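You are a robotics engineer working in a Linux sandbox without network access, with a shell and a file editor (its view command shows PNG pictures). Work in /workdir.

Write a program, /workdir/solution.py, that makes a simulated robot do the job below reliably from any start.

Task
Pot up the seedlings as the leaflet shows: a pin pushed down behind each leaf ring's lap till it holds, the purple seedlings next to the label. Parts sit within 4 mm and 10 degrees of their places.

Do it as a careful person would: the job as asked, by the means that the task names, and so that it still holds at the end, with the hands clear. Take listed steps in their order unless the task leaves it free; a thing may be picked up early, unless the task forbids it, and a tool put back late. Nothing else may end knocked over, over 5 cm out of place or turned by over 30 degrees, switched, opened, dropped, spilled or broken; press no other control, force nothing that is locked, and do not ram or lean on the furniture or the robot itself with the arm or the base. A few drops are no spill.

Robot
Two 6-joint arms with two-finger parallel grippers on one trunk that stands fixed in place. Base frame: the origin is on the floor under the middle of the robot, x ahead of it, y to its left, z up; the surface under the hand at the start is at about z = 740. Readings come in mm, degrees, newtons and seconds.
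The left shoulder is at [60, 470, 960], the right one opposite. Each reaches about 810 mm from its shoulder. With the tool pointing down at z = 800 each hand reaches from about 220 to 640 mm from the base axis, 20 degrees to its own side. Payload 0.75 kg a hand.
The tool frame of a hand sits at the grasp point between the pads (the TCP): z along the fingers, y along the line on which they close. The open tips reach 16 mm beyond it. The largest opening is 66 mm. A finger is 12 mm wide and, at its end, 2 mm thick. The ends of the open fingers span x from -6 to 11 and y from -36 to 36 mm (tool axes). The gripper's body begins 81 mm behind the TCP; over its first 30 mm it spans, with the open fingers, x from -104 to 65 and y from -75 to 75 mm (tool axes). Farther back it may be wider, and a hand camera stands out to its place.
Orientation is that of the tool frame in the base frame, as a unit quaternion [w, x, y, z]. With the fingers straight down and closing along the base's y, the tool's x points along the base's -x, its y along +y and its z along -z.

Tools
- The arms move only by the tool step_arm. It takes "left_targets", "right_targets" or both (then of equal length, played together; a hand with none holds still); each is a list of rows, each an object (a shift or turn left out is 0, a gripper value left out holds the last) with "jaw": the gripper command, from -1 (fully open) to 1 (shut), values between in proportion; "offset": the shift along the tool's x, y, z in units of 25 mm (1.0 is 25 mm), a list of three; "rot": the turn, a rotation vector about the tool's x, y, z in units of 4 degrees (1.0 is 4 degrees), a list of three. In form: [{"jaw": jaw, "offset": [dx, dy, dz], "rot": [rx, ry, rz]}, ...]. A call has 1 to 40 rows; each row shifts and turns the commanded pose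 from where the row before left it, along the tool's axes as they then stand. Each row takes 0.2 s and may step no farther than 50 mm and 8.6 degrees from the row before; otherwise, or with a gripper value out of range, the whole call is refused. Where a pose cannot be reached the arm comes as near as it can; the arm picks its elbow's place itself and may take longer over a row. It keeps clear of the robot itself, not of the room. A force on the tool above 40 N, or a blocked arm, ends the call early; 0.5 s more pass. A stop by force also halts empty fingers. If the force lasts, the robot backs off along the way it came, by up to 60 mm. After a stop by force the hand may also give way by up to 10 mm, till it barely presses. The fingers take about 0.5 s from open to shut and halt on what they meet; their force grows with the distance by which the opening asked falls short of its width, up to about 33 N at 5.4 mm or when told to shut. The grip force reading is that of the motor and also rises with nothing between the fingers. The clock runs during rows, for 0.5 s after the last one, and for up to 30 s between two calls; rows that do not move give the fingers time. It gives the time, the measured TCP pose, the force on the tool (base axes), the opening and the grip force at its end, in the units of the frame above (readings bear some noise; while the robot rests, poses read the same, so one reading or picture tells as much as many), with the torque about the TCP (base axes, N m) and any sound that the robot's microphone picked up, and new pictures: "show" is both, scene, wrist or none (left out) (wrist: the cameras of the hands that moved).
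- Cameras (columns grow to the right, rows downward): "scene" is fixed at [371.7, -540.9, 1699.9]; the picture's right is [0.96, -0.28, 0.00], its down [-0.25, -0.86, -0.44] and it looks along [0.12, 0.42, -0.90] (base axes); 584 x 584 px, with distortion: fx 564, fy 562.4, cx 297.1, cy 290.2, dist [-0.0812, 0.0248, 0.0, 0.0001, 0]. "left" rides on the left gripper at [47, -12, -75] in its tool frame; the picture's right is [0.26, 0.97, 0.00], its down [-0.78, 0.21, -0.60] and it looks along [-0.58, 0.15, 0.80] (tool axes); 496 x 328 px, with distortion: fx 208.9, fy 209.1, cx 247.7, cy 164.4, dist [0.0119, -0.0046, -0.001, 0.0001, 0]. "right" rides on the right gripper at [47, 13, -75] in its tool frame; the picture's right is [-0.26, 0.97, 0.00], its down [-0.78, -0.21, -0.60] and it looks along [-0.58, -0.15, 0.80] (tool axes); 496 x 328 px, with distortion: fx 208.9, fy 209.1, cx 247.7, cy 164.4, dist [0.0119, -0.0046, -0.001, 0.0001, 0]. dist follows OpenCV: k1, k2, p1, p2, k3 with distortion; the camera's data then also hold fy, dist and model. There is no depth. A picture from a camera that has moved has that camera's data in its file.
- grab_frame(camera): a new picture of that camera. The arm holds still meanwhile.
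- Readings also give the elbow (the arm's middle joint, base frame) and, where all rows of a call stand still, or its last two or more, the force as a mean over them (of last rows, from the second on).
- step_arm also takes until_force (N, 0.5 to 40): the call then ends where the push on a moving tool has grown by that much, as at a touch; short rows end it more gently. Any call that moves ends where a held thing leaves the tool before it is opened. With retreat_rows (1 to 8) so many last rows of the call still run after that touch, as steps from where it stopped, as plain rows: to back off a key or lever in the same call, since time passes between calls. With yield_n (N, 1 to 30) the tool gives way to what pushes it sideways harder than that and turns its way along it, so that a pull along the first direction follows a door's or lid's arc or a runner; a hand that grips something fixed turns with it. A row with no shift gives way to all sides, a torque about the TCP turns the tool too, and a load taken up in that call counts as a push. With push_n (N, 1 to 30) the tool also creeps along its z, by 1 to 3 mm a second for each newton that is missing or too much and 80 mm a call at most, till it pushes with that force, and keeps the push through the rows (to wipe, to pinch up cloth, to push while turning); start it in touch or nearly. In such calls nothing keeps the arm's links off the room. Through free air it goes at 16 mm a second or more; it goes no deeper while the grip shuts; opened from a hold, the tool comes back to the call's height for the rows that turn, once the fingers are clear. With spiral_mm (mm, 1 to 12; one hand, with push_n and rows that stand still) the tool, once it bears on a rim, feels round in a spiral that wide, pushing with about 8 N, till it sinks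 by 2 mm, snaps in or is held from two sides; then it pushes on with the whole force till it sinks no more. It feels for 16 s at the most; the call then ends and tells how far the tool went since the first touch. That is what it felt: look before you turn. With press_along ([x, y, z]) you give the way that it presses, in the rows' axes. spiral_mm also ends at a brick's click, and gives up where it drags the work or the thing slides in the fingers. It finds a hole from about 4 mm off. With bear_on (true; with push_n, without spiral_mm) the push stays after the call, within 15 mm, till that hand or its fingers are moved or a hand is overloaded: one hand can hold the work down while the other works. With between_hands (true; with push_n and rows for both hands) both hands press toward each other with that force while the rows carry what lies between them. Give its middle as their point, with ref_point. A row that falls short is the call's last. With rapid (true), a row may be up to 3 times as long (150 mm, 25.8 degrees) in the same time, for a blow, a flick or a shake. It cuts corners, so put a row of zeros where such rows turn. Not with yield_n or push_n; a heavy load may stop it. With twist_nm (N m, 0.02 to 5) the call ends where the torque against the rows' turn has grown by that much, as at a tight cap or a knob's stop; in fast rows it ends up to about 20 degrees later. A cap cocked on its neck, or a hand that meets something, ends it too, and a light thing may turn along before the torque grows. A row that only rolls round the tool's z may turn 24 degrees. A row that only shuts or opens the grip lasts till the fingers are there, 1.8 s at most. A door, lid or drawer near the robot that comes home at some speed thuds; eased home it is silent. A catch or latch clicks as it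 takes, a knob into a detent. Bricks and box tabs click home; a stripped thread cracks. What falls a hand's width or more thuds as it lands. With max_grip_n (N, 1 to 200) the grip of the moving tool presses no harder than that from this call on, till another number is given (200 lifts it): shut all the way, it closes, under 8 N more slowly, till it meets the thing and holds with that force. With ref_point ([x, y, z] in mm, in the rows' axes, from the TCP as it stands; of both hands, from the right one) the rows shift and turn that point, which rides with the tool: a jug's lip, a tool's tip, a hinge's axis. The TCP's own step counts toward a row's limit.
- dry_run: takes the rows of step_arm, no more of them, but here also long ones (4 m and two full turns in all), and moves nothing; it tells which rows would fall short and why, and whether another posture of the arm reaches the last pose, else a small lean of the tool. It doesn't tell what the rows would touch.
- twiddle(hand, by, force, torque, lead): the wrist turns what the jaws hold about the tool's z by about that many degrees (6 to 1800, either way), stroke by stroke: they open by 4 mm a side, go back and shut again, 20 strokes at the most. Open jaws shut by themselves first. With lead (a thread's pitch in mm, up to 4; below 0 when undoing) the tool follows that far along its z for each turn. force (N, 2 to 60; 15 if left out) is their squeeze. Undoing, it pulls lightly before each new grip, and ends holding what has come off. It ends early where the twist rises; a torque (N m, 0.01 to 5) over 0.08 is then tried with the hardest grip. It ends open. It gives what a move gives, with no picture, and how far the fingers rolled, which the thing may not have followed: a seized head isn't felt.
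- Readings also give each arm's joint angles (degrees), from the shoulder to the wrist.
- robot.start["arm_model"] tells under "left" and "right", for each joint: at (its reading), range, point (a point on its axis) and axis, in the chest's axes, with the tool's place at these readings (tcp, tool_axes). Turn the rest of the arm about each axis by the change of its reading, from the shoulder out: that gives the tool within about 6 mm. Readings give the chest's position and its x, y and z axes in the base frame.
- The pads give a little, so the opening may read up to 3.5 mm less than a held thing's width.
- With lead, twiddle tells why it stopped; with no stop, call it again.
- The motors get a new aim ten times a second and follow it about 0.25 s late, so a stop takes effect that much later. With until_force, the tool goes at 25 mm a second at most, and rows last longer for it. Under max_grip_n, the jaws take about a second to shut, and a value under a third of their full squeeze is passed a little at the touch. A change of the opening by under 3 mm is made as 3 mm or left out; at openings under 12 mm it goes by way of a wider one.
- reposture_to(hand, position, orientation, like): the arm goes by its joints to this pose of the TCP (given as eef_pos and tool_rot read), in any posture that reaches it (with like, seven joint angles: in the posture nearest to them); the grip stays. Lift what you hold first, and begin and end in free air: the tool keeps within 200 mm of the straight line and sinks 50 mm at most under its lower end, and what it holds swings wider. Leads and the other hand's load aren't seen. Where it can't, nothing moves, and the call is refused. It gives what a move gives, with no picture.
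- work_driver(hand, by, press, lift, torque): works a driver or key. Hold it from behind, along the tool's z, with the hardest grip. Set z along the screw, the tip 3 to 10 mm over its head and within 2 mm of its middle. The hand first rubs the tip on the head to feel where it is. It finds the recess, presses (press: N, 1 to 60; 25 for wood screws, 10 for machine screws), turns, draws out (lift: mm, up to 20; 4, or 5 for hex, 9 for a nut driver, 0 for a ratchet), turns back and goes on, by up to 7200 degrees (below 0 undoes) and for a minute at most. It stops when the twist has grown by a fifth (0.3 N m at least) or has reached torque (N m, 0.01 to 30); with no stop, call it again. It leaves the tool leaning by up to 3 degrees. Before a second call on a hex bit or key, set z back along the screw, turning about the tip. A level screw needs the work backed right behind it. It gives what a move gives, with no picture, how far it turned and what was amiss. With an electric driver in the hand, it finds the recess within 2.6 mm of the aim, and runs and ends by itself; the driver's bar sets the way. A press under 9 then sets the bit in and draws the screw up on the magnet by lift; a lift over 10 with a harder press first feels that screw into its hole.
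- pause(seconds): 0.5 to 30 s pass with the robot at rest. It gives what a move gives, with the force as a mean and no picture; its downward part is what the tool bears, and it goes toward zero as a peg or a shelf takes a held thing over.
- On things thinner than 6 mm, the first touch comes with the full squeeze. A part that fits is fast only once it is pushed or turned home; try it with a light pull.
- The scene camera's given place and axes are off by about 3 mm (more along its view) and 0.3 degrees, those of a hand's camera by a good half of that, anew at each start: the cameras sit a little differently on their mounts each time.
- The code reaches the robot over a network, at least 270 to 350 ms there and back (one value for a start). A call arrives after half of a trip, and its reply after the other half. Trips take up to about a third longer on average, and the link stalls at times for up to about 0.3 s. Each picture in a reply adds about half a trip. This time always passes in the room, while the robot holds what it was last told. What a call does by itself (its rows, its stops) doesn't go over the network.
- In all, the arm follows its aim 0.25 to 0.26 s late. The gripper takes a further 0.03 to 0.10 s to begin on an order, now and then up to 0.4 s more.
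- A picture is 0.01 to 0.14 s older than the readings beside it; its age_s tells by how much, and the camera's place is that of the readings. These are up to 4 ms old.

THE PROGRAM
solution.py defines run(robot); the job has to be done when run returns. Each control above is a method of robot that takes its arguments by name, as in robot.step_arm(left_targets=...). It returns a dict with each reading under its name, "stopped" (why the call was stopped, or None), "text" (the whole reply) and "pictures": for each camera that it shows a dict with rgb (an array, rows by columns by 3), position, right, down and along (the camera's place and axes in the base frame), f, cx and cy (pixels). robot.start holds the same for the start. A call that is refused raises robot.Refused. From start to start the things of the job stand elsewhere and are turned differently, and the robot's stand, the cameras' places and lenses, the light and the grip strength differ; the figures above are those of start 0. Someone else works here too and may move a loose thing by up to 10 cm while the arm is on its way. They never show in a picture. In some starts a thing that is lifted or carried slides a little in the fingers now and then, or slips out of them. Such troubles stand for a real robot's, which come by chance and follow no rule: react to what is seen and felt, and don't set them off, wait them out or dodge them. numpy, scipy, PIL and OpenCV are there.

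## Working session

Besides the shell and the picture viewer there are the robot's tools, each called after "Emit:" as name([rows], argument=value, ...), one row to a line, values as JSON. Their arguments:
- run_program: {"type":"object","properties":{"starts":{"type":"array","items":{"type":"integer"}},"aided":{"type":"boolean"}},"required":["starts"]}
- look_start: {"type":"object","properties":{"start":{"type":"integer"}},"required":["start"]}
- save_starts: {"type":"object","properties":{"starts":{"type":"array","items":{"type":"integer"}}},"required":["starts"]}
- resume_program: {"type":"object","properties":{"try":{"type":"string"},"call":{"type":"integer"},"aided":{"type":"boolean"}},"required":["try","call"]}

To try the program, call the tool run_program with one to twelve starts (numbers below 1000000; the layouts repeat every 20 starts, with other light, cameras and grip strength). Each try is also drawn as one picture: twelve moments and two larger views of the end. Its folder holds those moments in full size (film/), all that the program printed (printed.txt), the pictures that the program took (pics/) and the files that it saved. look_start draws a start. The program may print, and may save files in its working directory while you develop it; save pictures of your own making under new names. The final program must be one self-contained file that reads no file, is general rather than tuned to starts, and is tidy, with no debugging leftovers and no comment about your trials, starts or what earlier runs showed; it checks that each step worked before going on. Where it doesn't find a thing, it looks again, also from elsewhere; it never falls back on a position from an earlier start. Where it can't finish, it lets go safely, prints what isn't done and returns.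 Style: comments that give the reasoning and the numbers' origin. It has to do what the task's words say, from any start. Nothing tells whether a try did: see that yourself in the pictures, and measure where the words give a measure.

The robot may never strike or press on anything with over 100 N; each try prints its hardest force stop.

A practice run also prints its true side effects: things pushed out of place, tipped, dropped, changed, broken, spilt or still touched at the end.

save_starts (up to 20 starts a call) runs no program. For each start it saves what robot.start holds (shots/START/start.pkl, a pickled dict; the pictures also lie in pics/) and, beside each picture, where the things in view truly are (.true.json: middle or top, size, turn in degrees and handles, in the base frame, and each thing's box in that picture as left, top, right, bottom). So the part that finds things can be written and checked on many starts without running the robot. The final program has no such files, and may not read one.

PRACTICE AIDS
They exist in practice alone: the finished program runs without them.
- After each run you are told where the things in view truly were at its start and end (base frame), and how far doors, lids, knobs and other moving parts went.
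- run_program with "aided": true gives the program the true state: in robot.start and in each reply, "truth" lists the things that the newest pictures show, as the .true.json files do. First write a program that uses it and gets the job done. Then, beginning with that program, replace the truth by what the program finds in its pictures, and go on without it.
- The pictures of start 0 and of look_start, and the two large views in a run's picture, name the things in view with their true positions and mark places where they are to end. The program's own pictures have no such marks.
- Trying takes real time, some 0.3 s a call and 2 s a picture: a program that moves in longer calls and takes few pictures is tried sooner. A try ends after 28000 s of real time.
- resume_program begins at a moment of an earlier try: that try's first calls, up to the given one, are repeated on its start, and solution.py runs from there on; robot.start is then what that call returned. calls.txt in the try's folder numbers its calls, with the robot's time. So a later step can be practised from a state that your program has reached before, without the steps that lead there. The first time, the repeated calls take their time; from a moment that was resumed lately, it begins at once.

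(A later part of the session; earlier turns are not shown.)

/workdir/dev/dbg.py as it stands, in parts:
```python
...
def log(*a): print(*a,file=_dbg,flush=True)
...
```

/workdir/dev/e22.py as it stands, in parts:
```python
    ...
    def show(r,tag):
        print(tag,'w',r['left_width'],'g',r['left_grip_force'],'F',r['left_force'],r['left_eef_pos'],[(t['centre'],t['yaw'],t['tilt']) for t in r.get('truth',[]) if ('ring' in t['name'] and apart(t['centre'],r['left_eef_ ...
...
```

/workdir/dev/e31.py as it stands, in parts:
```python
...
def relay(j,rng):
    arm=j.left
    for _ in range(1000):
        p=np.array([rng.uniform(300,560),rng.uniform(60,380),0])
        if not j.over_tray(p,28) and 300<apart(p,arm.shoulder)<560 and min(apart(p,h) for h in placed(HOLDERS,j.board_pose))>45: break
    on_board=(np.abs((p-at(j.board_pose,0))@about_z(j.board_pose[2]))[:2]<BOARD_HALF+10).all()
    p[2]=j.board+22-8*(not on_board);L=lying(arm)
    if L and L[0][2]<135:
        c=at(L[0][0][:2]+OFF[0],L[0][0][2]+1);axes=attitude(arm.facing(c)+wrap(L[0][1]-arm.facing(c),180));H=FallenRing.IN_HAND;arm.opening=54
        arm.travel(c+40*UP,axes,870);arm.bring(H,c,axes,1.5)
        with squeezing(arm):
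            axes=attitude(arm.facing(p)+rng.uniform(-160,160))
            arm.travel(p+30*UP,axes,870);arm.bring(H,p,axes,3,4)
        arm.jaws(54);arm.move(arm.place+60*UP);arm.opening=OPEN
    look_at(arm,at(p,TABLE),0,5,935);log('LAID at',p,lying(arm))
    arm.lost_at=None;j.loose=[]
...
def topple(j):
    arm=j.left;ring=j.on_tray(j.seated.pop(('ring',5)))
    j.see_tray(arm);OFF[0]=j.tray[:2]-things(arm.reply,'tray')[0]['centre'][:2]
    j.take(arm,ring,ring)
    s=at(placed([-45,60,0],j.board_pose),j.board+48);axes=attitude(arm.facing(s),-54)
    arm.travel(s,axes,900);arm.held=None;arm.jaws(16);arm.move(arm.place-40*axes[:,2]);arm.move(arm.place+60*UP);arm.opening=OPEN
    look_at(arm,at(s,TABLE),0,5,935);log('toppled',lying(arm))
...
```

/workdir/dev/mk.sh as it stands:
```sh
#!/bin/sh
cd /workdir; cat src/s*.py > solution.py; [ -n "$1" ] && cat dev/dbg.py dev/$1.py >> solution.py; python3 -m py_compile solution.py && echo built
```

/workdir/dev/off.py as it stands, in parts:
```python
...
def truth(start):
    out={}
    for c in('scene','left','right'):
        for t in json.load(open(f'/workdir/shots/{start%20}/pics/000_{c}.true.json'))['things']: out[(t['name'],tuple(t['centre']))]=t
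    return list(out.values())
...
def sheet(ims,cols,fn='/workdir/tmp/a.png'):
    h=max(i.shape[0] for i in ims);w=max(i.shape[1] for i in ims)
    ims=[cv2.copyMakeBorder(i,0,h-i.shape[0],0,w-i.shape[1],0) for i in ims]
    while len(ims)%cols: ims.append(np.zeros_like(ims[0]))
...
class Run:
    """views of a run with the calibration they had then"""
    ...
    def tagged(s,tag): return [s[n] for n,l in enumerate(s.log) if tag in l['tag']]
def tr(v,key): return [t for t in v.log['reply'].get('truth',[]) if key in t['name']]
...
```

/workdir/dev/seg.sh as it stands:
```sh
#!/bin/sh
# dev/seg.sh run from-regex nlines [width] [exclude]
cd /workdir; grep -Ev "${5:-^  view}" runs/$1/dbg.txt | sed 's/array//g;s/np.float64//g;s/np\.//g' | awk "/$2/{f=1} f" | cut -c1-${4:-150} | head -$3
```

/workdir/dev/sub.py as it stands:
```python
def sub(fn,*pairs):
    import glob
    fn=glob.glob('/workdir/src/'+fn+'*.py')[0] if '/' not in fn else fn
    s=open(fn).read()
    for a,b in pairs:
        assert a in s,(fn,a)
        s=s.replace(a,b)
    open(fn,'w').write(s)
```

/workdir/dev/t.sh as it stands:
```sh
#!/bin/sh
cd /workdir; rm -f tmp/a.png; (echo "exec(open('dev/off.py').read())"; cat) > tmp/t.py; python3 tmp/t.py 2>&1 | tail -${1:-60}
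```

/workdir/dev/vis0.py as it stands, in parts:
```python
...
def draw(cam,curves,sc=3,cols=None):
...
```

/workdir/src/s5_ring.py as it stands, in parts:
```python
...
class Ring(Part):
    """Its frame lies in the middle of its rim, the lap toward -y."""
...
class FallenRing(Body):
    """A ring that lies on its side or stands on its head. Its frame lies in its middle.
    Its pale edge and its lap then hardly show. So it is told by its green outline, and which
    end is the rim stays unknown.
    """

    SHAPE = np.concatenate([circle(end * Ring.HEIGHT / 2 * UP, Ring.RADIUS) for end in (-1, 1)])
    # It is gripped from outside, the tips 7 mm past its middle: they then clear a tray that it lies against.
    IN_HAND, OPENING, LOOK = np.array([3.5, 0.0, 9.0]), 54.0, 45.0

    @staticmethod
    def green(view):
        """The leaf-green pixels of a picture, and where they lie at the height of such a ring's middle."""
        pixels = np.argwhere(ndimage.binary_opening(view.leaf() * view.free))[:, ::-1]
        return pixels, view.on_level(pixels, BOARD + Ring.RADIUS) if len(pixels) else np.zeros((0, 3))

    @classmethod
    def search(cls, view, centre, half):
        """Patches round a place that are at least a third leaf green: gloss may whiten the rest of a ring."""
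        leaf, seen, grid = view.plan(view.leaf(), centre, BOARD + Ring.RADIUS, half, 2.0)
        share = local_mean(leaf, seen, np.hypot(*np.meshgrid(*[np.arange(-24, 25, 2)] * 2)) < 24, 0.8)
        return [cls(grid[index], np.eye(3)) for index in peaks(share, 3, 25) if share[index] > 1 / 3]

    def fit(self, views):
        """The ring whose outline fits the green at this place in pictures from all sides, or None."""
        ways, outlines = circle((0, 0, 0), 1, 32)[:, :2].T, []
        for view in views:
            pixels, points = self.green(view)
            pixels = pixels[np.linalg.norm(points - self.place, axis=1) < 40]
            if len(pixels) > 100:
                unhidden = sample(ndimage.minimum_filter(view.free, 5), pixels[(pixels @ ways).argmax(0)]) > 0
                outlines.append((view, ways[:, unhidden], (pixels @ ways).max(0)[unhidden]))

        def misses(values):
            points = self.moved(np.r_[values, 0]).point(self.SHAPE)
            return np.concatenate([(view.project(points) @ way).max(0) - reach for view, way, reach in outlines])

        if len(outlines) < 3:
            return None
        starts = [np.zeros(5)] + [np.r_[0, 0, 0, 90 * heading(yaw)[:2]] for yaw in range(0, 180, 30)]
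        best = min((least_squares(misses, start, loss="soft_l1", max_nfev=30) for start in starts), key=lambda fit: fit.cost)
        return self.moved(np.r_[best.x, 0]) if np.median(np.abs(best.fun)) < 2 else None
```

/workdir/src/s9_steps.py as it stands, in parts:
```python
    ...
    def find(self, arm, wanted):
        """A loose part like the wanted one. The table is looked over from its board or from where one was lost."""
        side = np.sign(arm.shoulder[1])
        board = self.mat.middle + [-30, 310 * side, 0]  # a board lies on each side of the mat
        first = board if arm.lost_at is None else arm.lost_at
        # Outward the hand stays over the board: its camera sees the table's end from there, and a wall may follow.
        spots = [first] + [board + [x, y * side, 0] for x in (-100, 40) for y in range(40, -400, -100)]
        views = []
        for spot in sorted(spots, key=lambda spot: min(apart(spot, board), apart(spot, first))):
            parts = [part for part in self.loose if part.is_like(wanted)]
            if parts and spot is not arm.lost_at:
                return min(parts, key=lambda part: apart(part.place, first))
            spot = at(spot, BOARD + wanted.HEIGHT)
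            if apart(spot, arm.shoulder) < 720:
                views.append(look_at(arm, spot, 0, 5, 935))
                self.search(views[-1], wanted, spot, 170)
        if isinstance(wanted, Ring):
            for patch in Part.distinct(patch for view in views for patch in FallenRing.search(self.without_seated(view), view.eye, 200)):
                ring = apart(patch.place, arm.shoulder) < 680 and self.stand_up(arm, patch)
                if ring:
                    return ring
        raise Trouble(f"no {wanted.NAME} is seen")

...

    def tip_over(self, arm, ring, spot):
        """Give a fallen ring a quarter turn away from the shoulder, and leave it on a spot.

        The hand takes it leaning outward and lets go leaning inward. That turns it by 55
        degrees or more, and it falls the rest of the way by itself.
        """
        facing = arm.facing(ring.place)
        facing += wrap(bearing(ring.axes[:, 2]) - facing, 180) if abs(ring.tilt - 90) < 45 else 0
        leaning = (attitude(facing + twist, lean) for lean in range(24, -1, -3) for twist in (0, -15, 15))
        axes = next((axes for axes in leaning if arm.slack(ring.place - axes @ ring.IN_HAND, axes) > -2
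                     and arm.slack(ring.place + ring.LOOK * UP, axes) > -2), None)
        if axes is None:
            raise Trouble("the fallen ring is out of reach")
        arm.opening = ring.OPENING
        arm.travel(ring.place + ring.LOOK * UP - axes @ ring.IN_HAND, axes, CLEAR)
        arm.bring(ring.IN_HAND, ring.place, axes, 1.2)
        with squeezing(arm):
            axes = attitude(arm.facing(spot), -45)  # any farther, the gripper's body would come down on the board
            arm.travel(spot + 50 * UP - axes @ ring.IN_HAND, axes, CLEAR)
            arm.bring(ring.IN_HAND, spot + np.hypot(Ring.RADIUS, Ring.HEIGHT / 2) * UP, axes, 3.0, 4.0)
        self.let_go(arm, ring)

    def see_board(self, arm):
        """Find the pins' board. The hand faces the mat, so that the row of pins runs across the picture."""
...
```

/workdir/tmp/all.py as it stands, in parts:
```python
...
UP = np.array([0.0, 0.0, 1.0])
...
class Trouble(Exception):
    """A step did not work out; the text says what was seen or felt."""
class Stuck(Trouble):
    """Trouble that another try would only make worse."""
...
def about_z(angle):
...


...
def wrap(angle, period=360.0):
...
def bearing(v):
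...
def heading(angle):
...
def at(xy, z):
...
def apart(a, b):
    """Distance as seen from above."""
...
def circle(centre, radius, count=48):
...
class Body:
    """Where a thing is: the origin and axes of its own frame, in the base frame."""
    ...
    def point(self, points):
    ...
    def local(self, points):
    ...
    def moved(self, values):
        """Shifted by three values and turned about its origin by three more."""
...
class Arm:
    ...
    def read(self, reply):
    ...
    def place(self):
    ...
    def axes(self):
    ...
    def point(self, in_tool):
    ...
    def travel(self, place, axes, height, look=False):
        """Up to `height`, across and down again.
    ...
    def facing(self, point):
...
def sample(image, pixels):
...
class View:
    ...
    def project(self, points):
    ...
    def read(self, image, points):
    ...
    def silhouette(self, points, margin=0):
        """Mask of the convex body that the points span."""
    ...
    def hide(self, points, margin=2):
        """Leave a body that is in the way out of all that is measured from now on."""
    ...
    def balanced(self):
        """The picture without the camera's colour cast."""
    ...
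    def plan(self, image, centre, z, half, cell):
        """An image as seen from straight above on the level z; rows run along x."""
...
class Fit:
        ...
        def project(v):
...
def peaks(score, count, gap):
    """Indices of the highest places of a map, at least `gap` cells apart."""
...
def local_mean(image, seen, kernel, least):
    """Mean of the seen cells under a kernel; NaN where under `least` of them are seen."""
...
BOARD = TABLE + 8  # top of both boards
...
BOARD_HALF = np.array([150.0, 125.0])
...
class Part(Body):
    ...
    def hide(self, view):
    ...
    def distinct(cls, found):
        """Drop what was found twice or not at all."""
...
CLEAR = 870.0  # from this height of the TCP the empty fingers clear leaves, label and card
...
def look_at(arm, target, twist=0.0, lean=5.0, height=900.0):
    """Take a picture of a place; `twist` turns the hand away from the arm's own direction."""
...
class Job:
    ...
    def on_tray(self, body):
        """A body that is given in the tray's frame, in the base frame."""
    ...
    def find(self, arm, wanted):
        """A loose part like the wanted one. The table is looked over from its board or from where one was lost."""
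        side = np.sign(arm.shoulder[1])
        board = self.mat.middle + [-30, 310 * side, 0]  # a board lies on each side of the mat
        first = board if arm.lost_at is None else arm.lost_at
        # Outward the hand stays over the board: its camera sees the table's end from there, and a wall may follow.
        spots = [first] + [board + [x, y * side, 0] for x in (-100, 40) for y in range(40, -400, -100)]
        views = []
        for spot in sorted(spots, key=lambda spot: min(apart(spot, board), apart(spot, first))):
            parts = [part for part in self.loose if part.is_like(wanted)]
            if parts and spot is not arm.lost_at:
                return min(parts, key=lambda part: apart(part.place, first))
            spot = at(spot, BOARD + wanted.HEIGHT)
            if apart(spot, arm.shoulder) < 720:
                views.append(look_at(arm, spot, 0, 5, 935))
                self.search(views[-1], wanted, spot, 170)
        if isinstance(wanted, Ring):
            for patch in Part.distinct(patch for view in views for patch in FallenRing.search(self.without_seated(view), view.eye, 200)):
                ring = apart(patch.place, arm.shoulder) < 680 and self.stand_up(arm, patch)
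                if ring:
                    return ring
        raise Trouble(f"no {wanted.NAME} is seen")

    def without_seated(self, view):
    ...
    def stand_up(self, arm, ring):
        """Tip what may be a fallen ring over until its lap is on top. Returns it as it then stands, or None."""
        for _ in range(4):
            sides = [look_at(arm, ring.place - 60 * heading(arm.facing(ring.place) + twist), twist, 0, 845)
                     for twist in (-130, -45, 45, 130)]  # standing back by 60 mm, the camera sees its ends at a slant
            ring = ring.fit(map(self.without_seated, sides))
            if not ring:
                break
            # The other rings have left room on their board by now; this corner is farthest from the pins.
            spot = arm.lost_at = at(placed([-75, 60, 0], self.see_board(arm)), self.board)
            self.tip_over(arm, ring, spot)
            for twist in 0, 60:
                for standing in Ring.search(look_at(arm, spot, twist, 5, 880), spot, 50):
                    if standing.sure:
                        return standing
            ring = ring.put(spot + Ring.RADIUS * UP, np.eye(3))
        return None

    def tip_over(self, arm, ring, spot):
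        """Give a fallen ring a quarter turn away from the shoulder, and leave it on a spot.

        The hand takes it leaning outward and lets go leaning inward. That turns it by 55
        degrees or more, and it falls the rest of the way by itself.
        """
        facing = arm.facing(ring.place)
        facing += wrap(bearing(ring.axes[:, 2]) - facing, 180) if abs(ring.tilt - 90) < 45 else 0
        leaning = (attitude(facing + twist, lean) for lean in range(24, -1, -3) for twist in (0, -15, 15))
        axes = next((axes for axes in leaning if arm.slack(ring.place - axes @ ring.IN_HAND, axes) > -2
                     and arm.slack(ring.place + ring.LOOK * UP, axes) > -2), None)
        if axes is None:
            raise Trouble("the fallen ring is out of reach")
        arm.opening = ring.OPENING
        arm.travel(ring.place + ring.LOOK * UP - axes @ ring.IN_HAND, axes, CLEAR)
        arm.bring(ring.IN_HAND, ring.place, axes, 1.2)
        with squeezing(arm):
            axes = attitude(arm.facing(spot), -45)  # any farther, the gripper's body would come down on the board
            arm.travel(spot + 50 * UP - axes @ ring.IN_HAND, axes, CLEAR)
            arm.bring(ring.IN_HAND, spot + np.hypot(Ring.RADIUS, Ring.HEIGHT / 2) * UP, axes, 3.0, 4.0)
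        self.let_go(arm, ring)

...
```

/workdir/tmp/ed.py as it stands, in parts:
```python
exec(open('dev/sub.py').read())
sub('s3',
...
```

View /workdir/tmp/a.png

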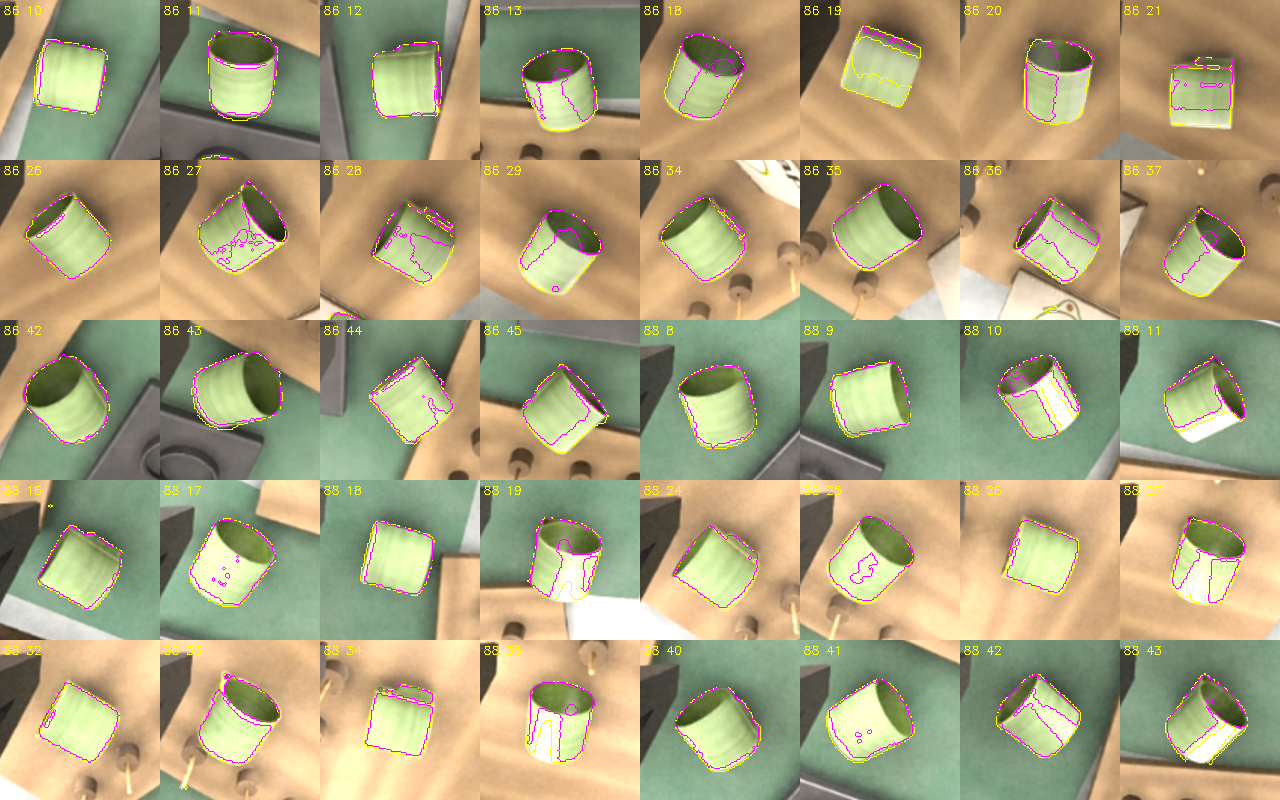

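```bash
cd /workdir && python3 - <<'E'
exec(open('dev/sub.py').read())
s=open('src/s5_ring.py').read()
s=s[:s.index('    @staticmethod\n    def green')]+'''    @staticmethod
    def green(view):
        """Where a picture has a leaf's warm green, however much the gloss on its top has paled it."""
        red, green, blue = np.moveaxis(view.balanced(), 2, 0)
        return ndimage.binary_opening((green > 1.04 * np.maximum(red, blue)) & (red > 0.95 * blue) & (view.free > 0))

    @classmethod
    def search(cls, view):
        """The green patches below a camera that fill more than half of a circle as wide as a ring's diagonal."""
        green, seen, grid = view.plan(np.float32(cls.green(view)), view.eye, BOARD + Ring.RADIUS, 200, 2.0)
        share = local_mean(green, seen, np.hypot(*np.meshgrid(*[np.arange(-24, 25, 2)] * 2)) < 25, 0.8)
        return [cls(grid[index], np.eye(3)) for index in peaks(share, 3, 25) if share[index] > 0.5]

    def fit(self, views):
        """The ring whose outline fits the green patch near this place in pictures from all sides, or None.

        An outline is told by how far it reaches in each of 32 directions, where nothing hides it.
        """
        ways, outlines = circle((0, 0, 0), 1, 32)[:, :2].T, []
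        for view in views:
            patches = ndimage.label(self.green(view))[0]
            sizes = np.bincount(patches[view.silhouette(circle(self.place, 40)) & (patches > 0)], minlength=1)
            if sizes.max() > 300:
                pixels = np.argwhere(patches == sizes.argmax())[:, ::-1]
                free = sample(ndimage.minimum_filter(view.free, 5), pixels[(pixels @ ways).argmax(0)]) > 0
                outlines.append((view, ways[:, free], (pixels @ ways).max(0)[free]))

        def misses(values):
            points = self.moved(np.r_[values, 0]).point(self.SHAPE)
            return np.concatenate([(view.project(points) @ way).max(0) - reach for view, way, reach in outlines])

        if len(outlines) < 3:
            return None
        starts = [np.zeros(5)] + [np.r_[0, 0, 0, 90 * heading(yaw)[:2]] for yaw in range(0, 180, 30)]
        best = min((least_squares(misses, start, loss="soft_l1", max_nfev=30) for start in starts), key=lambda fit: fit.cost)
        print(len(outlines),np.median(np.abs(best.fun)).round(2),np.mean(np.abs(best.fun)).round(2),np.mean(best.fun).round(2),end=' ')
        return self.moved(np.r_[best.x, 0]) if np.abs(best.fun).mean() < 1.5 else None


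'''
open('src/s5_ring.py','w').write(s)
sub('s9',('FallenRing.search(self.without_seated(view), view.eye, 200)','FallenRing.search(self.without_seated(view))'),('[-75, 60, 0]','[-85, 60, 0]'),('range(24, -1, -3)','range(24, -1, -2)'))
for f in 'dev/e31.py','dev/e32.py': sub(f,('[-45,60,0]','[-95,60,0]'),('arm.travel(s,axes,900)','arm.travel(s,axes,860)'))
E
dev/t.sh <<'E'
for run in '085','086','088':
    R=Run(run);V=R.tagged('sides' if run!='085' else 'find_fallen')
    for k in range(0,len(V),4):
        T=[t for t in tr(V[k],'ring') if t['tilt']>20][0]
        r=FallenRing(np.r_[T['centre'][:2],767.]+[8,-9,0],np.eye(3)).fit(V[k:k+4]);print(r and (r.place-T['centre'],round(wrap(bearing(r.axes[:,2])-T['yaw']+90,180)),round(r.tilt),T['tilt']))
# false patches in all layouts
import os
seen=set()
for d in sorted(glob.glob('/workdir/runs/0[5-7]*_start*'))[::-1]:
    st=int(d.split('start')[1])
    if not os.path.exists(d+'/log.pkl') or st in seen: continue
    try: R=Run(os.path.basename(d))
    except Exception: continue
    V=[v for v in R.tagged('get_bearings') if v.arm.side=='left']
    if not V: continue
    seen.add(st);T=truth(st);out=[]
    for v in V[-2:]+V[:1]:
        for p in FallenRing.search(v):
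            if min(apart(p.place,t['centre']) for t in T if 'ring' in t['name'])>35: out.append(p.place[:2].round())
    print(st,out,end='; ')
E
```

```text
4 1.2 1.28 1.03 (array([-1.08, -1.6 ,  1.04]), -1, 90, 90)
4 1.18 1.33 1.19 (array([-1.41, -1.7 ,  1.38]), -1, 90, 90)
4 0.9 1.2 0.83 (array([ 0.28, -1.48,  0.69]), 1, 88, 90)
4 0.95 1.19 -0.97 (array([-0.2 ,  5.73,  0.48]), 0, 92, 90)
4 0.87 2.72 2.48 None
4 0.84 1.05 0.76 (array([-3.7 ,  6.87, -0.87]), 2, 90, 90)
4 0.83 1.08 0.89 (array([-5.25,  7.55, -0.06]), 3, 90, 90)
4 0.55 0.85 -0.49 (array([-3.15,  6.15,  0.43]), 14, 102, 104)
4 0.83 1.06 -0.41 (array([-3.31, -1.82,  0.39]), -1, 91, 90)
4 0.87 1.09 -0.76 (array([-2.82, -2.37,  2.05]), 1, 87, 90)
4 0.82 1.14 0.87 (array([-3.68, -2.22,  0.87]), -1, 90, 90)
4 1.14 1.33 0.64 (array([-0.39, -0.71,  0.05]), 1, 91, 90)
4 0.64 0.9 -0.6 (array([-4.15, -1.78,  2.39]), 1, 88, 90)
99 []; 98 []; 97 []; 96 []; 95 []; 94 []; 90 []; 87 []; 85 []; 84 [array([502., 409.])]; 93 []; 92 [array([494., 460.])]; 91 []; 89 []; 88 [array([604., 383.]), array([596., 376.])]; 86 []; 83 []; 82 []; 81 []; 80 []; 79 []; 78 []; 77 []; 76 []; 75 []; 74 []; 62 []; 61 []; 60 []; 59 []; 54 []; 50 []; 48 [array([602., 378.]), array([598., 374.])]; 44 [array([504., 412.])]; 66 []; 58 []; 57 []; 55 []; 47 []; 45 []; 42 []; 41 []; 
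```

```bash
cd /workdir && python3 - <<'E'
exec(open('dev/sub.py').read())
sub('s5',("        print(len(outlines),np.median(np.abs(best.fun)).round(2),np.mean(np.abs(best.fun)).round(2),np.mean(best.fun).round(2),end=' ')\n",""),
("if np.abs(best.fun).mean() < 1.5 else None","if np.median(np.abs(best.fun)) < 2 else None  # blur makes 1 px"))
E
dev/t.sh <<'E'
import os
d=sorted(glob.glob('/workdir/runs/0[5-7]*_start88'))[0]
R=Run(os.path.basename(d));V=[v for v in R.tagged('get_bearings') if v.arm.side=='left']
sheet([draw(v,None,[p.place for p in FallenRing.search(v)],1.3) for v in V[-2:]],2)
E
dev/mk.sh e31
```

```text
built
```

View /workdir/tmp/a.png

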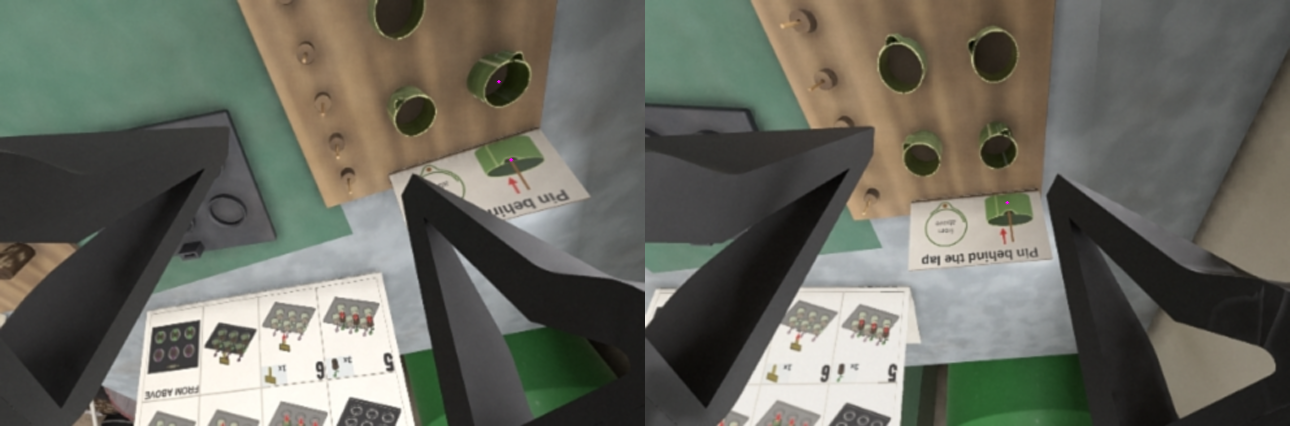

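Emit:
resume_program(try="079_start90", call=180, aided=true)

```text
start 90: the program ran to its end; ended at 1093 s after 131 calls; force stops 3, the hardest at 43 N; side effects: none; picture: runs/089_start90/film.png
truly, at the start (base frame, mm): black potting tray middle [408.0, 19.0, 757.0], turned -91.0 degrees; rolled leaf ring middle [282.0, 391.0, 765.0], turned -81.0 degrees; green plug seedling middle [281.0, -239.0, 789.0], turned -83.0 degrees; rolled leaf ring middle [274.0, 316.0, 765.0], turned -136.0 degrees; green plug seedling middle [405.0, -305.0, 789.0], turned -83.0 degrees; rolled leaf ring middle [365.0, 380.0, 765.0], turned -36.0 degrees; green plug seedling middle [287.0, -411.0, 789.0], turned -171.0 degrees; rolled leaf ring middle [356.0, 305.0, 765.0], turned -91.0 degrees; purple plug seedling middle [395.0, -225.0, 789.0], turned -83.0 degrees; rolled leaf ring middle [447.0, 374.0, 765.0], turned -116.0 degrees; purple plug seedling middle [291.0, -319.0, 789.0], turned -83.0 degrees; rolled leaf ring middle [439.0, 294.0, 765.0], turned -61.0 degrees; purple plug seedling middle [415.0, -384.0, 789.0], turned -83.0 degrees; yellow row label middle [493.0, -273.0, 789.0], turned -83.0 degrees; palm rib pin middle [268.0, 237.0, 768.0], turned 174.0 degrees; palm rib pin middle [311.0, 232.0, 768.0], turned 174.0 degrees
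truly, at the end (base frame, mm): black potting tray middle [338.0, 29.0, 757.0], turned -179.0 degrees; rolled leaf ring middle [545.0, 232.0, 761.0], turned -166.0 degrees; green plug seedling middle [281.0, -239.0, 789.0], turned -83.0 degrees; rolled leaf ring middle [338.0, 76.0, 771.0], turned -179.0 degrees; green plug seedling middle [405.0, -305.0, 789.0], turned -83.0 degrees; rolled leaf ring middle [339.0, 7.0, 771.0], turned -177.0 degrees; green plug seedling middle [287.0, -411.0, 789.0], turned -171.0 degrees; rolled leaf ring middle [268.0, 6.0, 771.0], turned -179.0 degrees; purple plug seedling middle [395.0, -225.0, 789.0], turned -83.0 degrees; rolled leaf ring middle [267.0, 75.0, 771.0], turned -179.0 degrees; purple plug seedling middle [291.0, -319.0, 789.0], turned -83.0 degrees; rolled leaf ring middle [408.0, 10.0, 771.0], turned -179.0 degrees; purple plug seedling middle [415.0, -384.0, 789.0], turned -83.0 degrees; yellow row label middle [493.0, -273.0, 789.0], turned -83.0 degrees; palm rib pin middle [253.0, 239.0, 768.0], turned -175.0 degrees; palm rib pin middle [341.0, 230.0, 768.0], turned -179.0 degrees
```

```bash
cd /workdir && dev/seg.sh 089_start90 'round' 120 200 '^  view|bear|trim|track_tray|STOP.*left the tool|carry|ease|jaws (0|16|54|38)|^take|see_board'
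```

```text
#### round 0
toppled [([288.0, 371.0, 769.0], -17.0, 90)]
  jaws 34.8 -> 34.8 0.8 at [292. 377. 779.] lean 0
   rings [([288.0, 376.0, 769.0], -107.0, 90)]
   rings [([542.0, 232.0, 764.0], -168.0, 174)]
   rings [([544.0, 232.0, 761.0], -167.0, 163)]
LAID at [538.18 240.51 761.98] [([544.0, 232.0, 761.0], -77.0, 163)]
## ring 5 t=611
fit (([522., 378., 767.]), None, [([544.0, 232.0, 761.0], -77.0, 163)])
stand_up None
fit (([532., 236., 767.]), (([541.8, 242.1, 759.1]), 'axis', 2, 'tilt 13.2'), [([544.0, 232.0, 761.0], -77.0, 163)])
 STOP left stopped in row 17 (left hand): the force on the tool passed its limit at 40 N (the reading [566.15 235.15 816.35] 54.0 0.1
stand_up TROUBLE the left arm stopped: stopped in row 17 (left hand): the force on the tool passed its limit at 40 N (the readings are from after the stop); the commanded pose is now the measured one
find TROUBLE the left arm stopped: stopped in row 17 (left hand): the force on the tool passed its limit at 40 N (the readings are from after the stop); the commanded pose is now the measured one
FAILED ring 5 the left arm stopped: stopped in row 17 (left hand): the force on the tool passed its limit at 40 N (the readings are from after the stop); the commanded pose is now the measured one
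## ring 5 t=753
fit (([505., 382., 767.]), None, [])
stand_up None
fit (([531., 236., 767.]), (([541.3, 242.1, 759.2]), 'axis', 4, 'tilt 14.5'), [([545.0, 232.0, 761.0], -76.0, 164)])
 STOP left stopped in row 17 (left hand): the force on the tool passed its limit at 40 N (the reading [563.31 233.54 816.69] 54.0 0.1
stand_up TROUBLE the left arm stopped: stopped in row 17 (left hand): the force on the tool passed its limit at 40 N (the readings are from after the stop); the commanded pose is now the measured one
find TROUBLE the left arm stopped: stopped in row 17 (left hand): the force on the tool passed its limit at 40 N (the readings are from after the stop); the commanded pose is now the measured one
FAILED ring 5 the left arm stopped: stopped in row 17 (left hand): the force on the tool passed its limit at 40 N (the readings are from after the stop); the commanded pose is now the measured one
## ring 5 t=918
fit (([504., 384., 767.]), None, [])
stand_up None
fit (([532., 236., 767.]), (([541.3, 242.6, 759.4]), 'axis', 0, 'tilt 16.4'), [([545.0, 232.0, 761.0], -76.0, 164)])
 STOP left stopped in row 19 (left hand): the force on the tool passed its limit at 43 N (the reading [564.37 235.39 815.82] 54.0 0.1
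stand_up TROUBLE the left arm stopped: stopped in row 19 (left hand): the force on the tool passed its limit at 43 N (the readings are from after the stop); the commanded pose is now the measured one
find TROUBLE the left arm stopped: stopped in row 19 (left hand): the force on the tool passed its limit at 43 N (the readings are from after the stop); the commanded pose is now the measured one
FAILED ring 5 the left arm stopped: stopped in row 19 (left hand): the force on the tool passed its limit at 43 N (the readings are from after the stop); the commanded pose is now the measured one
```

```bash
cd /workdir && ls runs/089_start90/film | head -20; grep -n "force" runs/089_start90/calls.txt | head -5; python3 - <<'E'
import cv2,glob,numpy as np
f=sorted(glob.glob('/workdir/runs/089_start90/film/*'))
ims=[cv2.imread(x) for x in f[-2:]];h=min(i.shape[0] for i in ims)
cv2.imwrite('/workdir/tmp/a.png',np.hstack([cv2.resize(i,None,fx=560/i.shape[0],fy=560/i.shape[0]) for i in ims]))
E
```

```text
00_527s.png
01_557s.png
02_623s.png
03_657s.png
04_695s.png
05_734s.png
06_815s.png
07_861s.png
08_908s.png
09_957s.png
10_1068s.png
11_1093s.png
```

View /workdir/tmp/a.png

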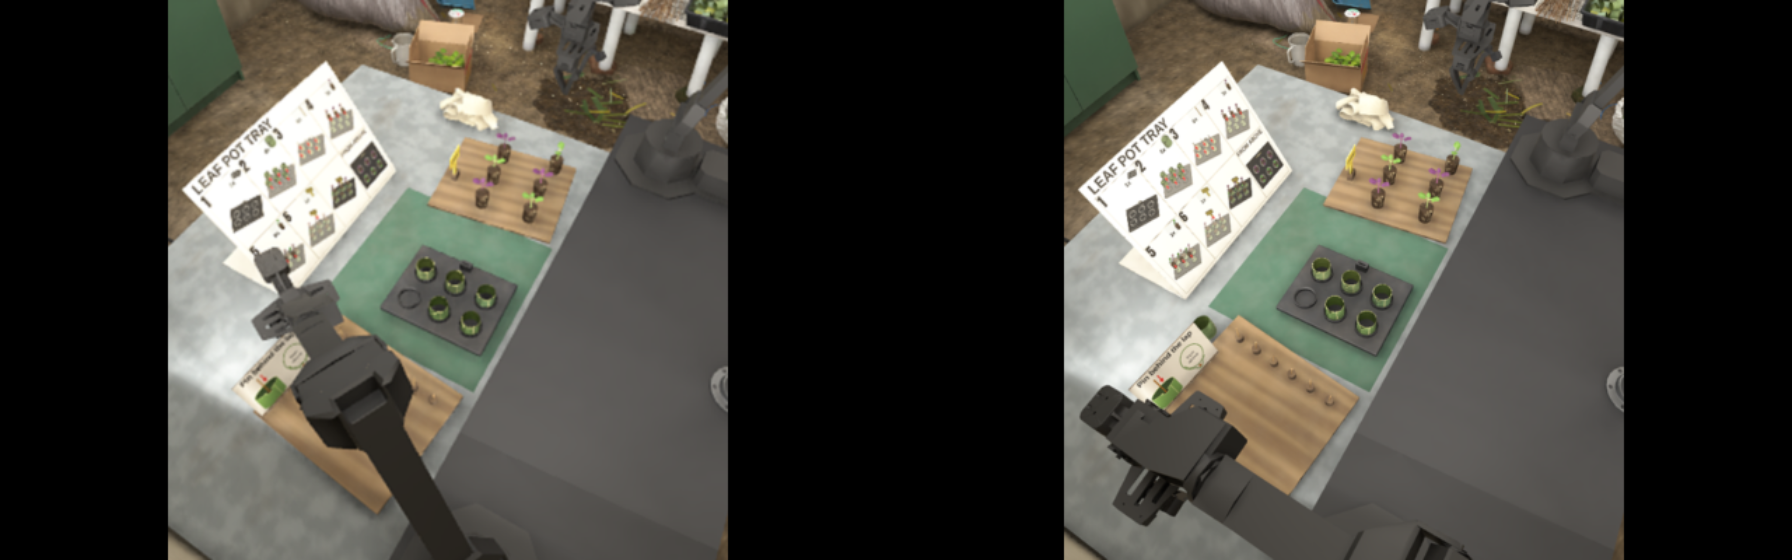

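```bash
cd /workdir && python3 - <<'E'
exec(open('dev/sub.py').read())
s=open('src/s9_steps.py').read()
a=s.index('        if isinstance(wanted, Ring):\n            for patch');b=s.index('    def tip_over')
s=s[:a]+'''        ring = isinstance(wanted, Ring) and self.stand_ring_up(arm, views)
        if not ring:
            raise Trouble(f"no {wanted.NAME} is seen")
        return ring

    def without_seated(self, view):
        for part in self.seated.values():
            self.on_tray(part).hide(view)
        return view

    def see_fallen_ring(self, arm, place):
        """Go round a place, 60 mm from it, so that the ends of a ring that lies there show. Returns the ring, or None."""
        views = [look_at(arm, place - 60 * heading(arm.facing(place) + twist), twist, 0, CLEAR) for twist in (-130, -45, 45, 130)]
        return FallenRing(place, np.eye(3)).fit(map(self.without_seated, views))

    def stand_ring_up(self, arm, views):
        """Tip a fallen ring that those pictures show over until its lap is on top. Returns it as it then stands, or None."""
        pose = self.see_board(arm)
        board = Body(at(pose, self.board), about_z(pose[2]))
        # The open hand keeps 50 mm from the card at the board's far end, and doesn't go out past the board.
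        patches = (patch for view in views for patch in FallenRing.search(self.without_seated(view))
                   if (board.local(patch.place)[:2] < BOARD_HALF - [50, 0]).all() and apart(patch.place, arm.shoulder) < 680)
        ring = next(filter(None, (self.see_fallen_ring(arm, patch.place) for patch in Part.distinct(patches))), None)
        spot = board.point([-85, 60, 0])  # far from pins and card; the other rings have left by now
        for _ in range(4):
            if not ring:
                break
            try:
                self.tip_over(arm, ring, spot)
            except Trouble as trouble:
                raise Stuck(f"a fallen ring can't be stood up: {trouble}") from trouble
            for twist in 0, 60:
                for standing in Ring.search(look_at(arm, spot, twist, 5, CLEAR), spot, 50):
                    if standing.sure:
                        return standing
            ring = self.see_fallen_ring(arm, spot + Ring.RADIUS * UP)
        return None

'''+s[b:]
open('src/s9_steps.py','w').write(s)
sub('s9',('raise Trouble("the fallen ring is out of reach")','raise Trouble("it is out of reach")'))
sub('dev/e31.py',("and 300<apart(p,arm.shoulder)<560 and","and 300<apart(p,arm.shoulder)<560 and ((p-at(j.board_pose,0))@about_z(j.board_pose[2]))[0]<80 and"),("arm.opening=54\n        arm.travel","arm.opening=54\n        if L[0][0][2]>767: return\n        arm.travel"))
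E
dev/mk.sh e31
```

```text
built
```

Emit:
resume_program(try="079_start98", call=133, aided=true)

```text
start 98: the program crashed; ended at 406 s after 0 calls; force stops 0; side effects: none; picture: runs/090_start98/film.png
truly, at the start (base frame, mm): black potting tray middle [425.0, 86.0, 757.0], turned -109.0 degrees; rolled leaf ring middle [318.0, 469.0, 765.0], turned -67.0 degrees; green plug seedling middle [334.0, -134.0, 789.0], turned -86.0 degrees; rolled leaf ring middle [329.0, 394.0, 765.0], turned -122.0 degrees; green plug seedling middle [454.0, -206.0, 789.0], turned -86.0 degrees; rolled leaf ring middle [401.0, 479.0, 765.0], turned -22.0 degrees; green plug seedling middle [344.0, -294.0, 789.0], turned -86.0 degrees; rolled leaf ring middle [410.0, 403.0, 765.0], turned -77.0 degrees; purple plug seedling middle [448.0, -126.0, 789.0], turned -86.0 degrees; rolled leaf ring middle [494.0, 494.0, 765.0], turned -117.0 degrees; purple plug seedling middle [339.0, -214.0, 789.0], turned -86.0 degrees; rolled leaf ring middle [493.0, 413.0, 765.0], turned -47.0 degrees; purple plug seedling middle [459.0, -286.0, 789.0], turned -86.0 degrees; yellow row label middle [543.0, -180.0, 789.0], turned -86.0 degrees; parts board middle [424.0, -208.0, 754.0], turned -86.0 degrees; seed cloth middle [626.0, -401.0, 764.0], its own corners [[527.0, -381.0, 754.0], [601.0, -409.0, 741.0], [719.0, -418.0, 741.0], [619.0, -360.0, 778.0]], 14% lying open
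truly, at the end (base frame, mm): black potting tray middle [388.0, 72.0, 757.0], turned -177.0 degrees; rolled leaf ring middle [456.0, 121.0, 771.0], turned -176.0 degrees; green plug seedling middle [334.0, -134.0, 789.0], turned -86.0 degrees; rolled leaf ring middle [386.0, 119.0, 771.0], turned -177.0 degrees; green plug seedling middle [454.0, -206.0, 789.0], turned -86.0 degrees; rolled leaf ring middle [389.0, 50.0, 771.0], turned -177.0 degrees; green plug seedling middle [344.0, -294.0, 789.0], turned -86.0 degrees; rolled leaf ring middle [319.0, 47.0, 771.0], turned -177.0 degrees; purple plug seedling middle [448.0, -126.0, 789.0], turned -86.0 degrees; rolled leaf ring middle [316.0, 114.0, 771.0], turned -177.0 degrees; purple plug seedling middle [339.0, -214.0, 789.0], turned -86.0 degrees; purple plug seedling middle [459.0, -286.0, 789.0], turned -86.0 degrees; yellow row label middle [543.0, -180.0, 789.0], turned -86.0 degrees; leaflet middle [773.0, 126.0, 873.0], turned -84.0 degrees; parts board middle [446.0, 417.0, 786.0], turned -82.0 degrees; parts board middle [424.0, -208.0, 754.0], turned -86.0 degrees
Traceback (most recent call last):
  File "solution.py", line 2191, in <module>
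    trace(Job,'stand_up',lambda s,a,r:r and (B(r),tru(a[0],'ring',r.place)))
    ~~~~~^^^^^^^^^^^^^^^^^^^^^^^^^^^^^^^^^^^^^^^^^^^^^^^^^^^^^^^^^^^^^^^^^^^
  File "solution.py", line 2095, in trace
    f=getattr(cls,name)
AttributeError: type object 'Job' has no attribute 'stand_up'
```

```bash
cd /workdir && dev/seg.sh 090_start98 'round' 120 200 '^  view|bear|trim|track_tray|STOP.*left the tool|carry|ease|jaws (0|16|54|38)|^take|see_board'
```

```text
(no output)
```

```bash
cd /workdir && sed -i "s/'stand_up'/'stand_ring_up'/" dev/e31.py && dev/mk.sh e31 && (cd tmp && python3 -c "import runpy; runpy.run_path('../solution.py'); print('ok')")
```

```text
built
ok
```

Emit:
resume_program(try="079_start98", call=133, aided=true)

```text
start 98: the program ran to its end; ended at 1526 s after 310 calls; force stops 0; side effects: none; picture: runs/091_start98/film.png
truly, at the start (base frame, mm): black potting tray middle [425.0, 86.0, 757.0], turned -109.0 degrees; rolled leaf ring middle [318.0, 469.0, 765.0], turned -67.0 degrees; green plug seedling middle [334.0, -134.0, 789.0], turned -86.0 degrees; rolled leaf ring middle [329.0, 394.0, 765.0], turned -122.0 degrees; green plug seedling middle [454.0, -206.0, 789.0], turned -86.0 degrees; rolled leaf ring middle [401.0, 479.0, 765.0], turned -22.0 degrees; green plug seedling middle [344.0, -294.0, 789.0], turned -86.0 degrees; rolled leaf ring middle [410.0, 403.0, 765.0], turned -77.0 degrees; purple plug seedling middle [448.0, -126.0, 789.0], turned -86.0 degrees; rolled leaf ring middle [494.0, 494.0, 765.0], turned -117.0 degrees; purple plug seedling middle [339.0, -214.0, 789.0], turned -86.0 degrees; rolled leaf ring middle [493.0, 413.0, 765.0], turned -47.0 degrees; purple plug seedling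 middle [459.0, -286.0, 789.0], turned -86.0 degrees; yellow row label middle [543.0, -180.0, 789.0], turned -86.0 degrees; parts board middle [424.0, -208.0, 754.0], turned -86.0 degrees; seed cloth middle [626.0, -401.0, 764.0], its own corners [[527.0, -381.0, 754.0], [601.0, -409.0, 741.0], [719.0, -418.0, 741.0], [619.0, -360.0, 778.0]], 14% lying open
truly, at the end (base frame, mm): black potting tray middle [388.0, 72.0, 757.0], turned -177.0 degrees; rolled leaf ring middle [380.0, 255.0, 757.0], turned 79.0 degrees; green plug seedling middle [334.0, -134.0, 789.0], turned -86.0 degrees; rolled leaf ring middle [386.0, 120.0, 771.0], turned -177.0 degrees; green plug seedling middle [454.0, -206.0, 789.0], turned -86.0 degrees; rolled leaf ring middle [389.0, 50.0, 771.0], turned -177.0 degrees; green plug seedling middle [344.0, -294.0, 789.0], turned -86.0 degrees; rolled leaf ring middle [319.0, 47.0, 771.0], turned -177.0 degrees; purple plug seedling middle [448.0, -126.0, 789.0], turned -86.0 degrees; rolled leaf ring middle [316.0, 115.0, 771.0], turned -177.0 degrees; purple plug seedling middle [339.0, -214.0, 789.0], turned -86.0 degrees; rolled leaf ring middle [459.0, 53.0, 771.0], turned -178.0 degrees; purple plug seedling middle [459.0, -286.0, 789.0], turned -86.0 degrees; yellow row label middle [543.0, -180.0, 789.0], turned -86.0 degrees; palm rib pin middle [342.0, 316.0, 768.0], turned -172.0 degrees; palm rib pin middle [385.0, 322.0, 768.0], turned -172.0 degrees
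```

```bash
cd /workdir && dev/seg.sh 091_start98 'round' 120 200 '^  view|bear|trim|track_tray|STOP.*left the tool|carry|ease|jaws (0|16|54|38)|^take|see_board'
```

```text
#### round 0
toppled [([318.0, 641.0, 757.0], 26.0, 90)]
  jaws 34.8 -> 33.5 2.7 at [319. 639. 767.] lean 0
   rings [([319.0, 637.0, 758.0], 116.0, 90)]
   rings [([470.0, 192.0, 757.0], 66.0, 90)]
   rings [([470.0, 192.0, 757.0], 66.0, 90)]
LAID at [469.5  190.07 763.31] [([470.0, 192.0, 757.0], -24.0, 90)]
## ring 5 t=485
fit (([453., 199., 767.]), (([469. , 189.8, 758.1]), 'axis', -25, 'tilt 89.2'), [([470.0, 192.0, 757.0], -24.0, 90)])
  jaws 34.8 -> 34.9 1.0 at [469. 190. 768.] lean 24
   rings [([471.0, 193.0, 757.0], 65.0, 90)]
   rings [([358.0, 464.0, 765.0], 142.0, 180)]
   rings [([358.0, 464.0, 765.0], 142.0, 180)]
fit (([345., 465., 768.]), (([356.7, 465. , 763.9]), 'axis', -19, 'tilt 3.1'), [([358.0, 464.0, 765.0], 52.0, 180)])
  jaws 34.8 -> 35.3 1.2 at [359. 466. 773.] lean 10
   rings [([359.0, 466.0, 765.0], 143.0, 180)]
   rings [([354.0, 463.0, 773.0], 105.0, 111)]
   rings [([363.0, 458.0, 768.0], 77.0, 90)]
fit (([345., 465., 768.]), (([360.3, 458.4, 768.2]), 'axis', -13, 'tilt 90.7'), [([363.0, 458.0, 768.0], -13.0, 90)])
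  jaws 34.8 -> 34.9 0.0 at [362. 459. 779.] lean 14
   rings [([365.0, 459.0, 768.0], 62.0, 90)]
   rings [([362.0, 463.0, 765.0], 30.0, 0)]
   rings [([362.0, 463.0, 765.0], 30.0, 0)]
stand_ring_up ((([357.7, 464.4, 782.4]), 30.7, 0.2), ([362.0, 463.0, 765.0], 30.0, 0))
find ('ring', None, (([357.7, 464.4, 782.4]), 30.7, 0.2), 0)
check ('ring', 5, (([-69.2, -44.1, 785.7]), 1.6, 0.9), 'true', ([455.0, 122.0, 771.0], -176.0, 0), 'tray', [([388.0, 71.0, 757.0], -177.0)])
#### round 1
toppled [([331.0, 447.0, 769.0], 0.0, 90)]
## ring 5 t=835
fit (([331., 445., 767.]), (([328.9, 445.9, 766.4]), 'axis', -1, 'tilt 93.8'), [([331.0, 447.0, 769.0], 0.0, 90)])
  jaws 34.8 -> 34.2 1.7 at [331. 446. 776.] lean 10
   rings [([328.0, 448.0, 769.0], -77.0, 90)]
   rings [([371.0, 465.0, 765.0], -64.0, 180)]
   rings [([371.0, 465.0, 765.0], -64.0, 180)]
fit (([345., 465., 767.]), (([367.4, 463.7, 763.4]), 'axis', 65, 'tilt 5.7'), [([371.0, 465.0, 765.0], 26.0, 180)])
  jaws 34.8 -> 34.6 1.8 at [370. 464. 774.] lean 12
   rings [([373.0, 468.0, 765.0], -65.0, 179)]
   rings [([361.0, 465.0, 765.0], -104.0, 90)]
   rings [([360.0, 465.0, 765.0], -104.0, 90)]
fit (([345., 465., 767.]), (([357.7, 462.5, 766. ]), 'axis', -16, 'tilt 90.3'), [([360.0, 465.0, 765.0], -14.0, 90)])
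  jaws 34.8 -> 34.9 0.1 at [361. 461. 776.] lean 14
   rings [([367.0, 465.0, 765.0], -121.0, 90)]
   rings [([364.0, 469.0, 765.0], -118.0, 0)]
   rings [([364.0, 469.0, 765.0], -118.0, 0)]
stand_ring_up ((([364.8, 466.5, 781.6]), -118.6, 0.2), ([364.0, 469.0, 765.0], -118.0, 0))
find ('ring', None, (([364.8, 466.5, 781.6]), -118.6, 0.2), 0)
check ('ring', 5, (([-70.3, -44.5, 786.4]), 0.6, 1.3), 'true', ([456.0, 122.0, 771.0], -177.0, 0), 'tray', [([388.0, 72.0, 757.0], -177.0)])
#### round 2
toppled [([239.0, 443.0, 761.0], 4.0, 88)]
  jaws 34.8 -> 34.9 0.1 at [240. 440. 771.] lean 0
   rings [([239.0, 442.0, 761.0], -84.0, 88)]
   rings [([330.0, 266.0, 762.0], 98.0, 90)]
   rings [([331.0, 259.0, 761.0], 97.0, 88)]
LAID at [328.4  262.13 761.56] [([332.0, 250.0, 757.0], 4.0, 90)]
## ring 5 t=1242
fit (([324., 266., 767.]), (([330.8, 245.3, 758.5]), 'axis', 3, 'tilt 88.2'), [([332.0, 250.0, 757.0], 4.0, 90)])
  jaws 34.8 -> 34.9 0.1 at [331. 244. 769.] lean 24
   rings [([333.0, 251.0, 757.0], 93.0, 90)]
   rings []
   rings []
fit (([345., 465., 767.]), None, [([380.0, 255.0, 757.0], -11.0, 180)])
stand_ring_up None
find TROUBLE no ring is seen
FAILED ring 5 no ring is seen
## ring 5 t=1386
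find ('ring', None, (([377.1, 258.2, 774. ]), -0.1, 4.0), 1)
FAILED ring 5 the ring is not seen clearly
## ring 5 t=1455
find ('ring', None, (([378.8, 254.4, 774. ]), 0.0, 1.9), 1)
FAILED ring 5 the ring is not seen clearly
```

```bash
cd /workdir && dev/seg.sh 091_start98 't=1242' 14 220 '^  view|bear'; grep -l "not seen clearly" runs/0[5-8]*/printed.txt | while read f; do echo $f $(grep "not seen clearly" $f | sort | uniq -c | head -3); done; cat runs/079_start98/printed.txt
```

```text
## ring 5 t=1242
see_board [436.54 416.72   7.26]
fit (([324., 266., 767.]), (([330.8, 245.3, 758.5]), 'axis', 3, 'tilt 88.2'), [([332.0, 250.0, 757.0], 4.0, 90)])
 trim [ 1.11 -1.33  0.24] -> [-0.1   0.6  -0.55] 1.7s
 STOP left stopped in row 4 (left hand): the held thing left the tool; the commanded pose is now the  [331.93 243.92 769.08] 33.1 3.9
  jaws 34.8 -> 34.9 0.1 at [331. 244. 769.] lean 24
   rings [([333.0, 251.0, 757.0], 93.0, 90)]
 trim [-0.96 -0.23  0.1 ] -> [-0.96 -0.23  0.1 ] 0.0s
  jaws 38.5 -> 38.2 0.2 at [354. 466. 777.] lean 45
   rings []
  jaws 54.0 -> 54.4 0.1 at [354. 466. 777.] lean 45
   rings []
fit (([345., 465., 767.]), None, [([380.0, 255.0, 757.0], -11.0, 180)])
stand_ring_up None
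runs/062_start63/printed.txt 1 pin 6: the pin is not seen clearly in the hand
All six seedlings are potted up, and the label is in.
```

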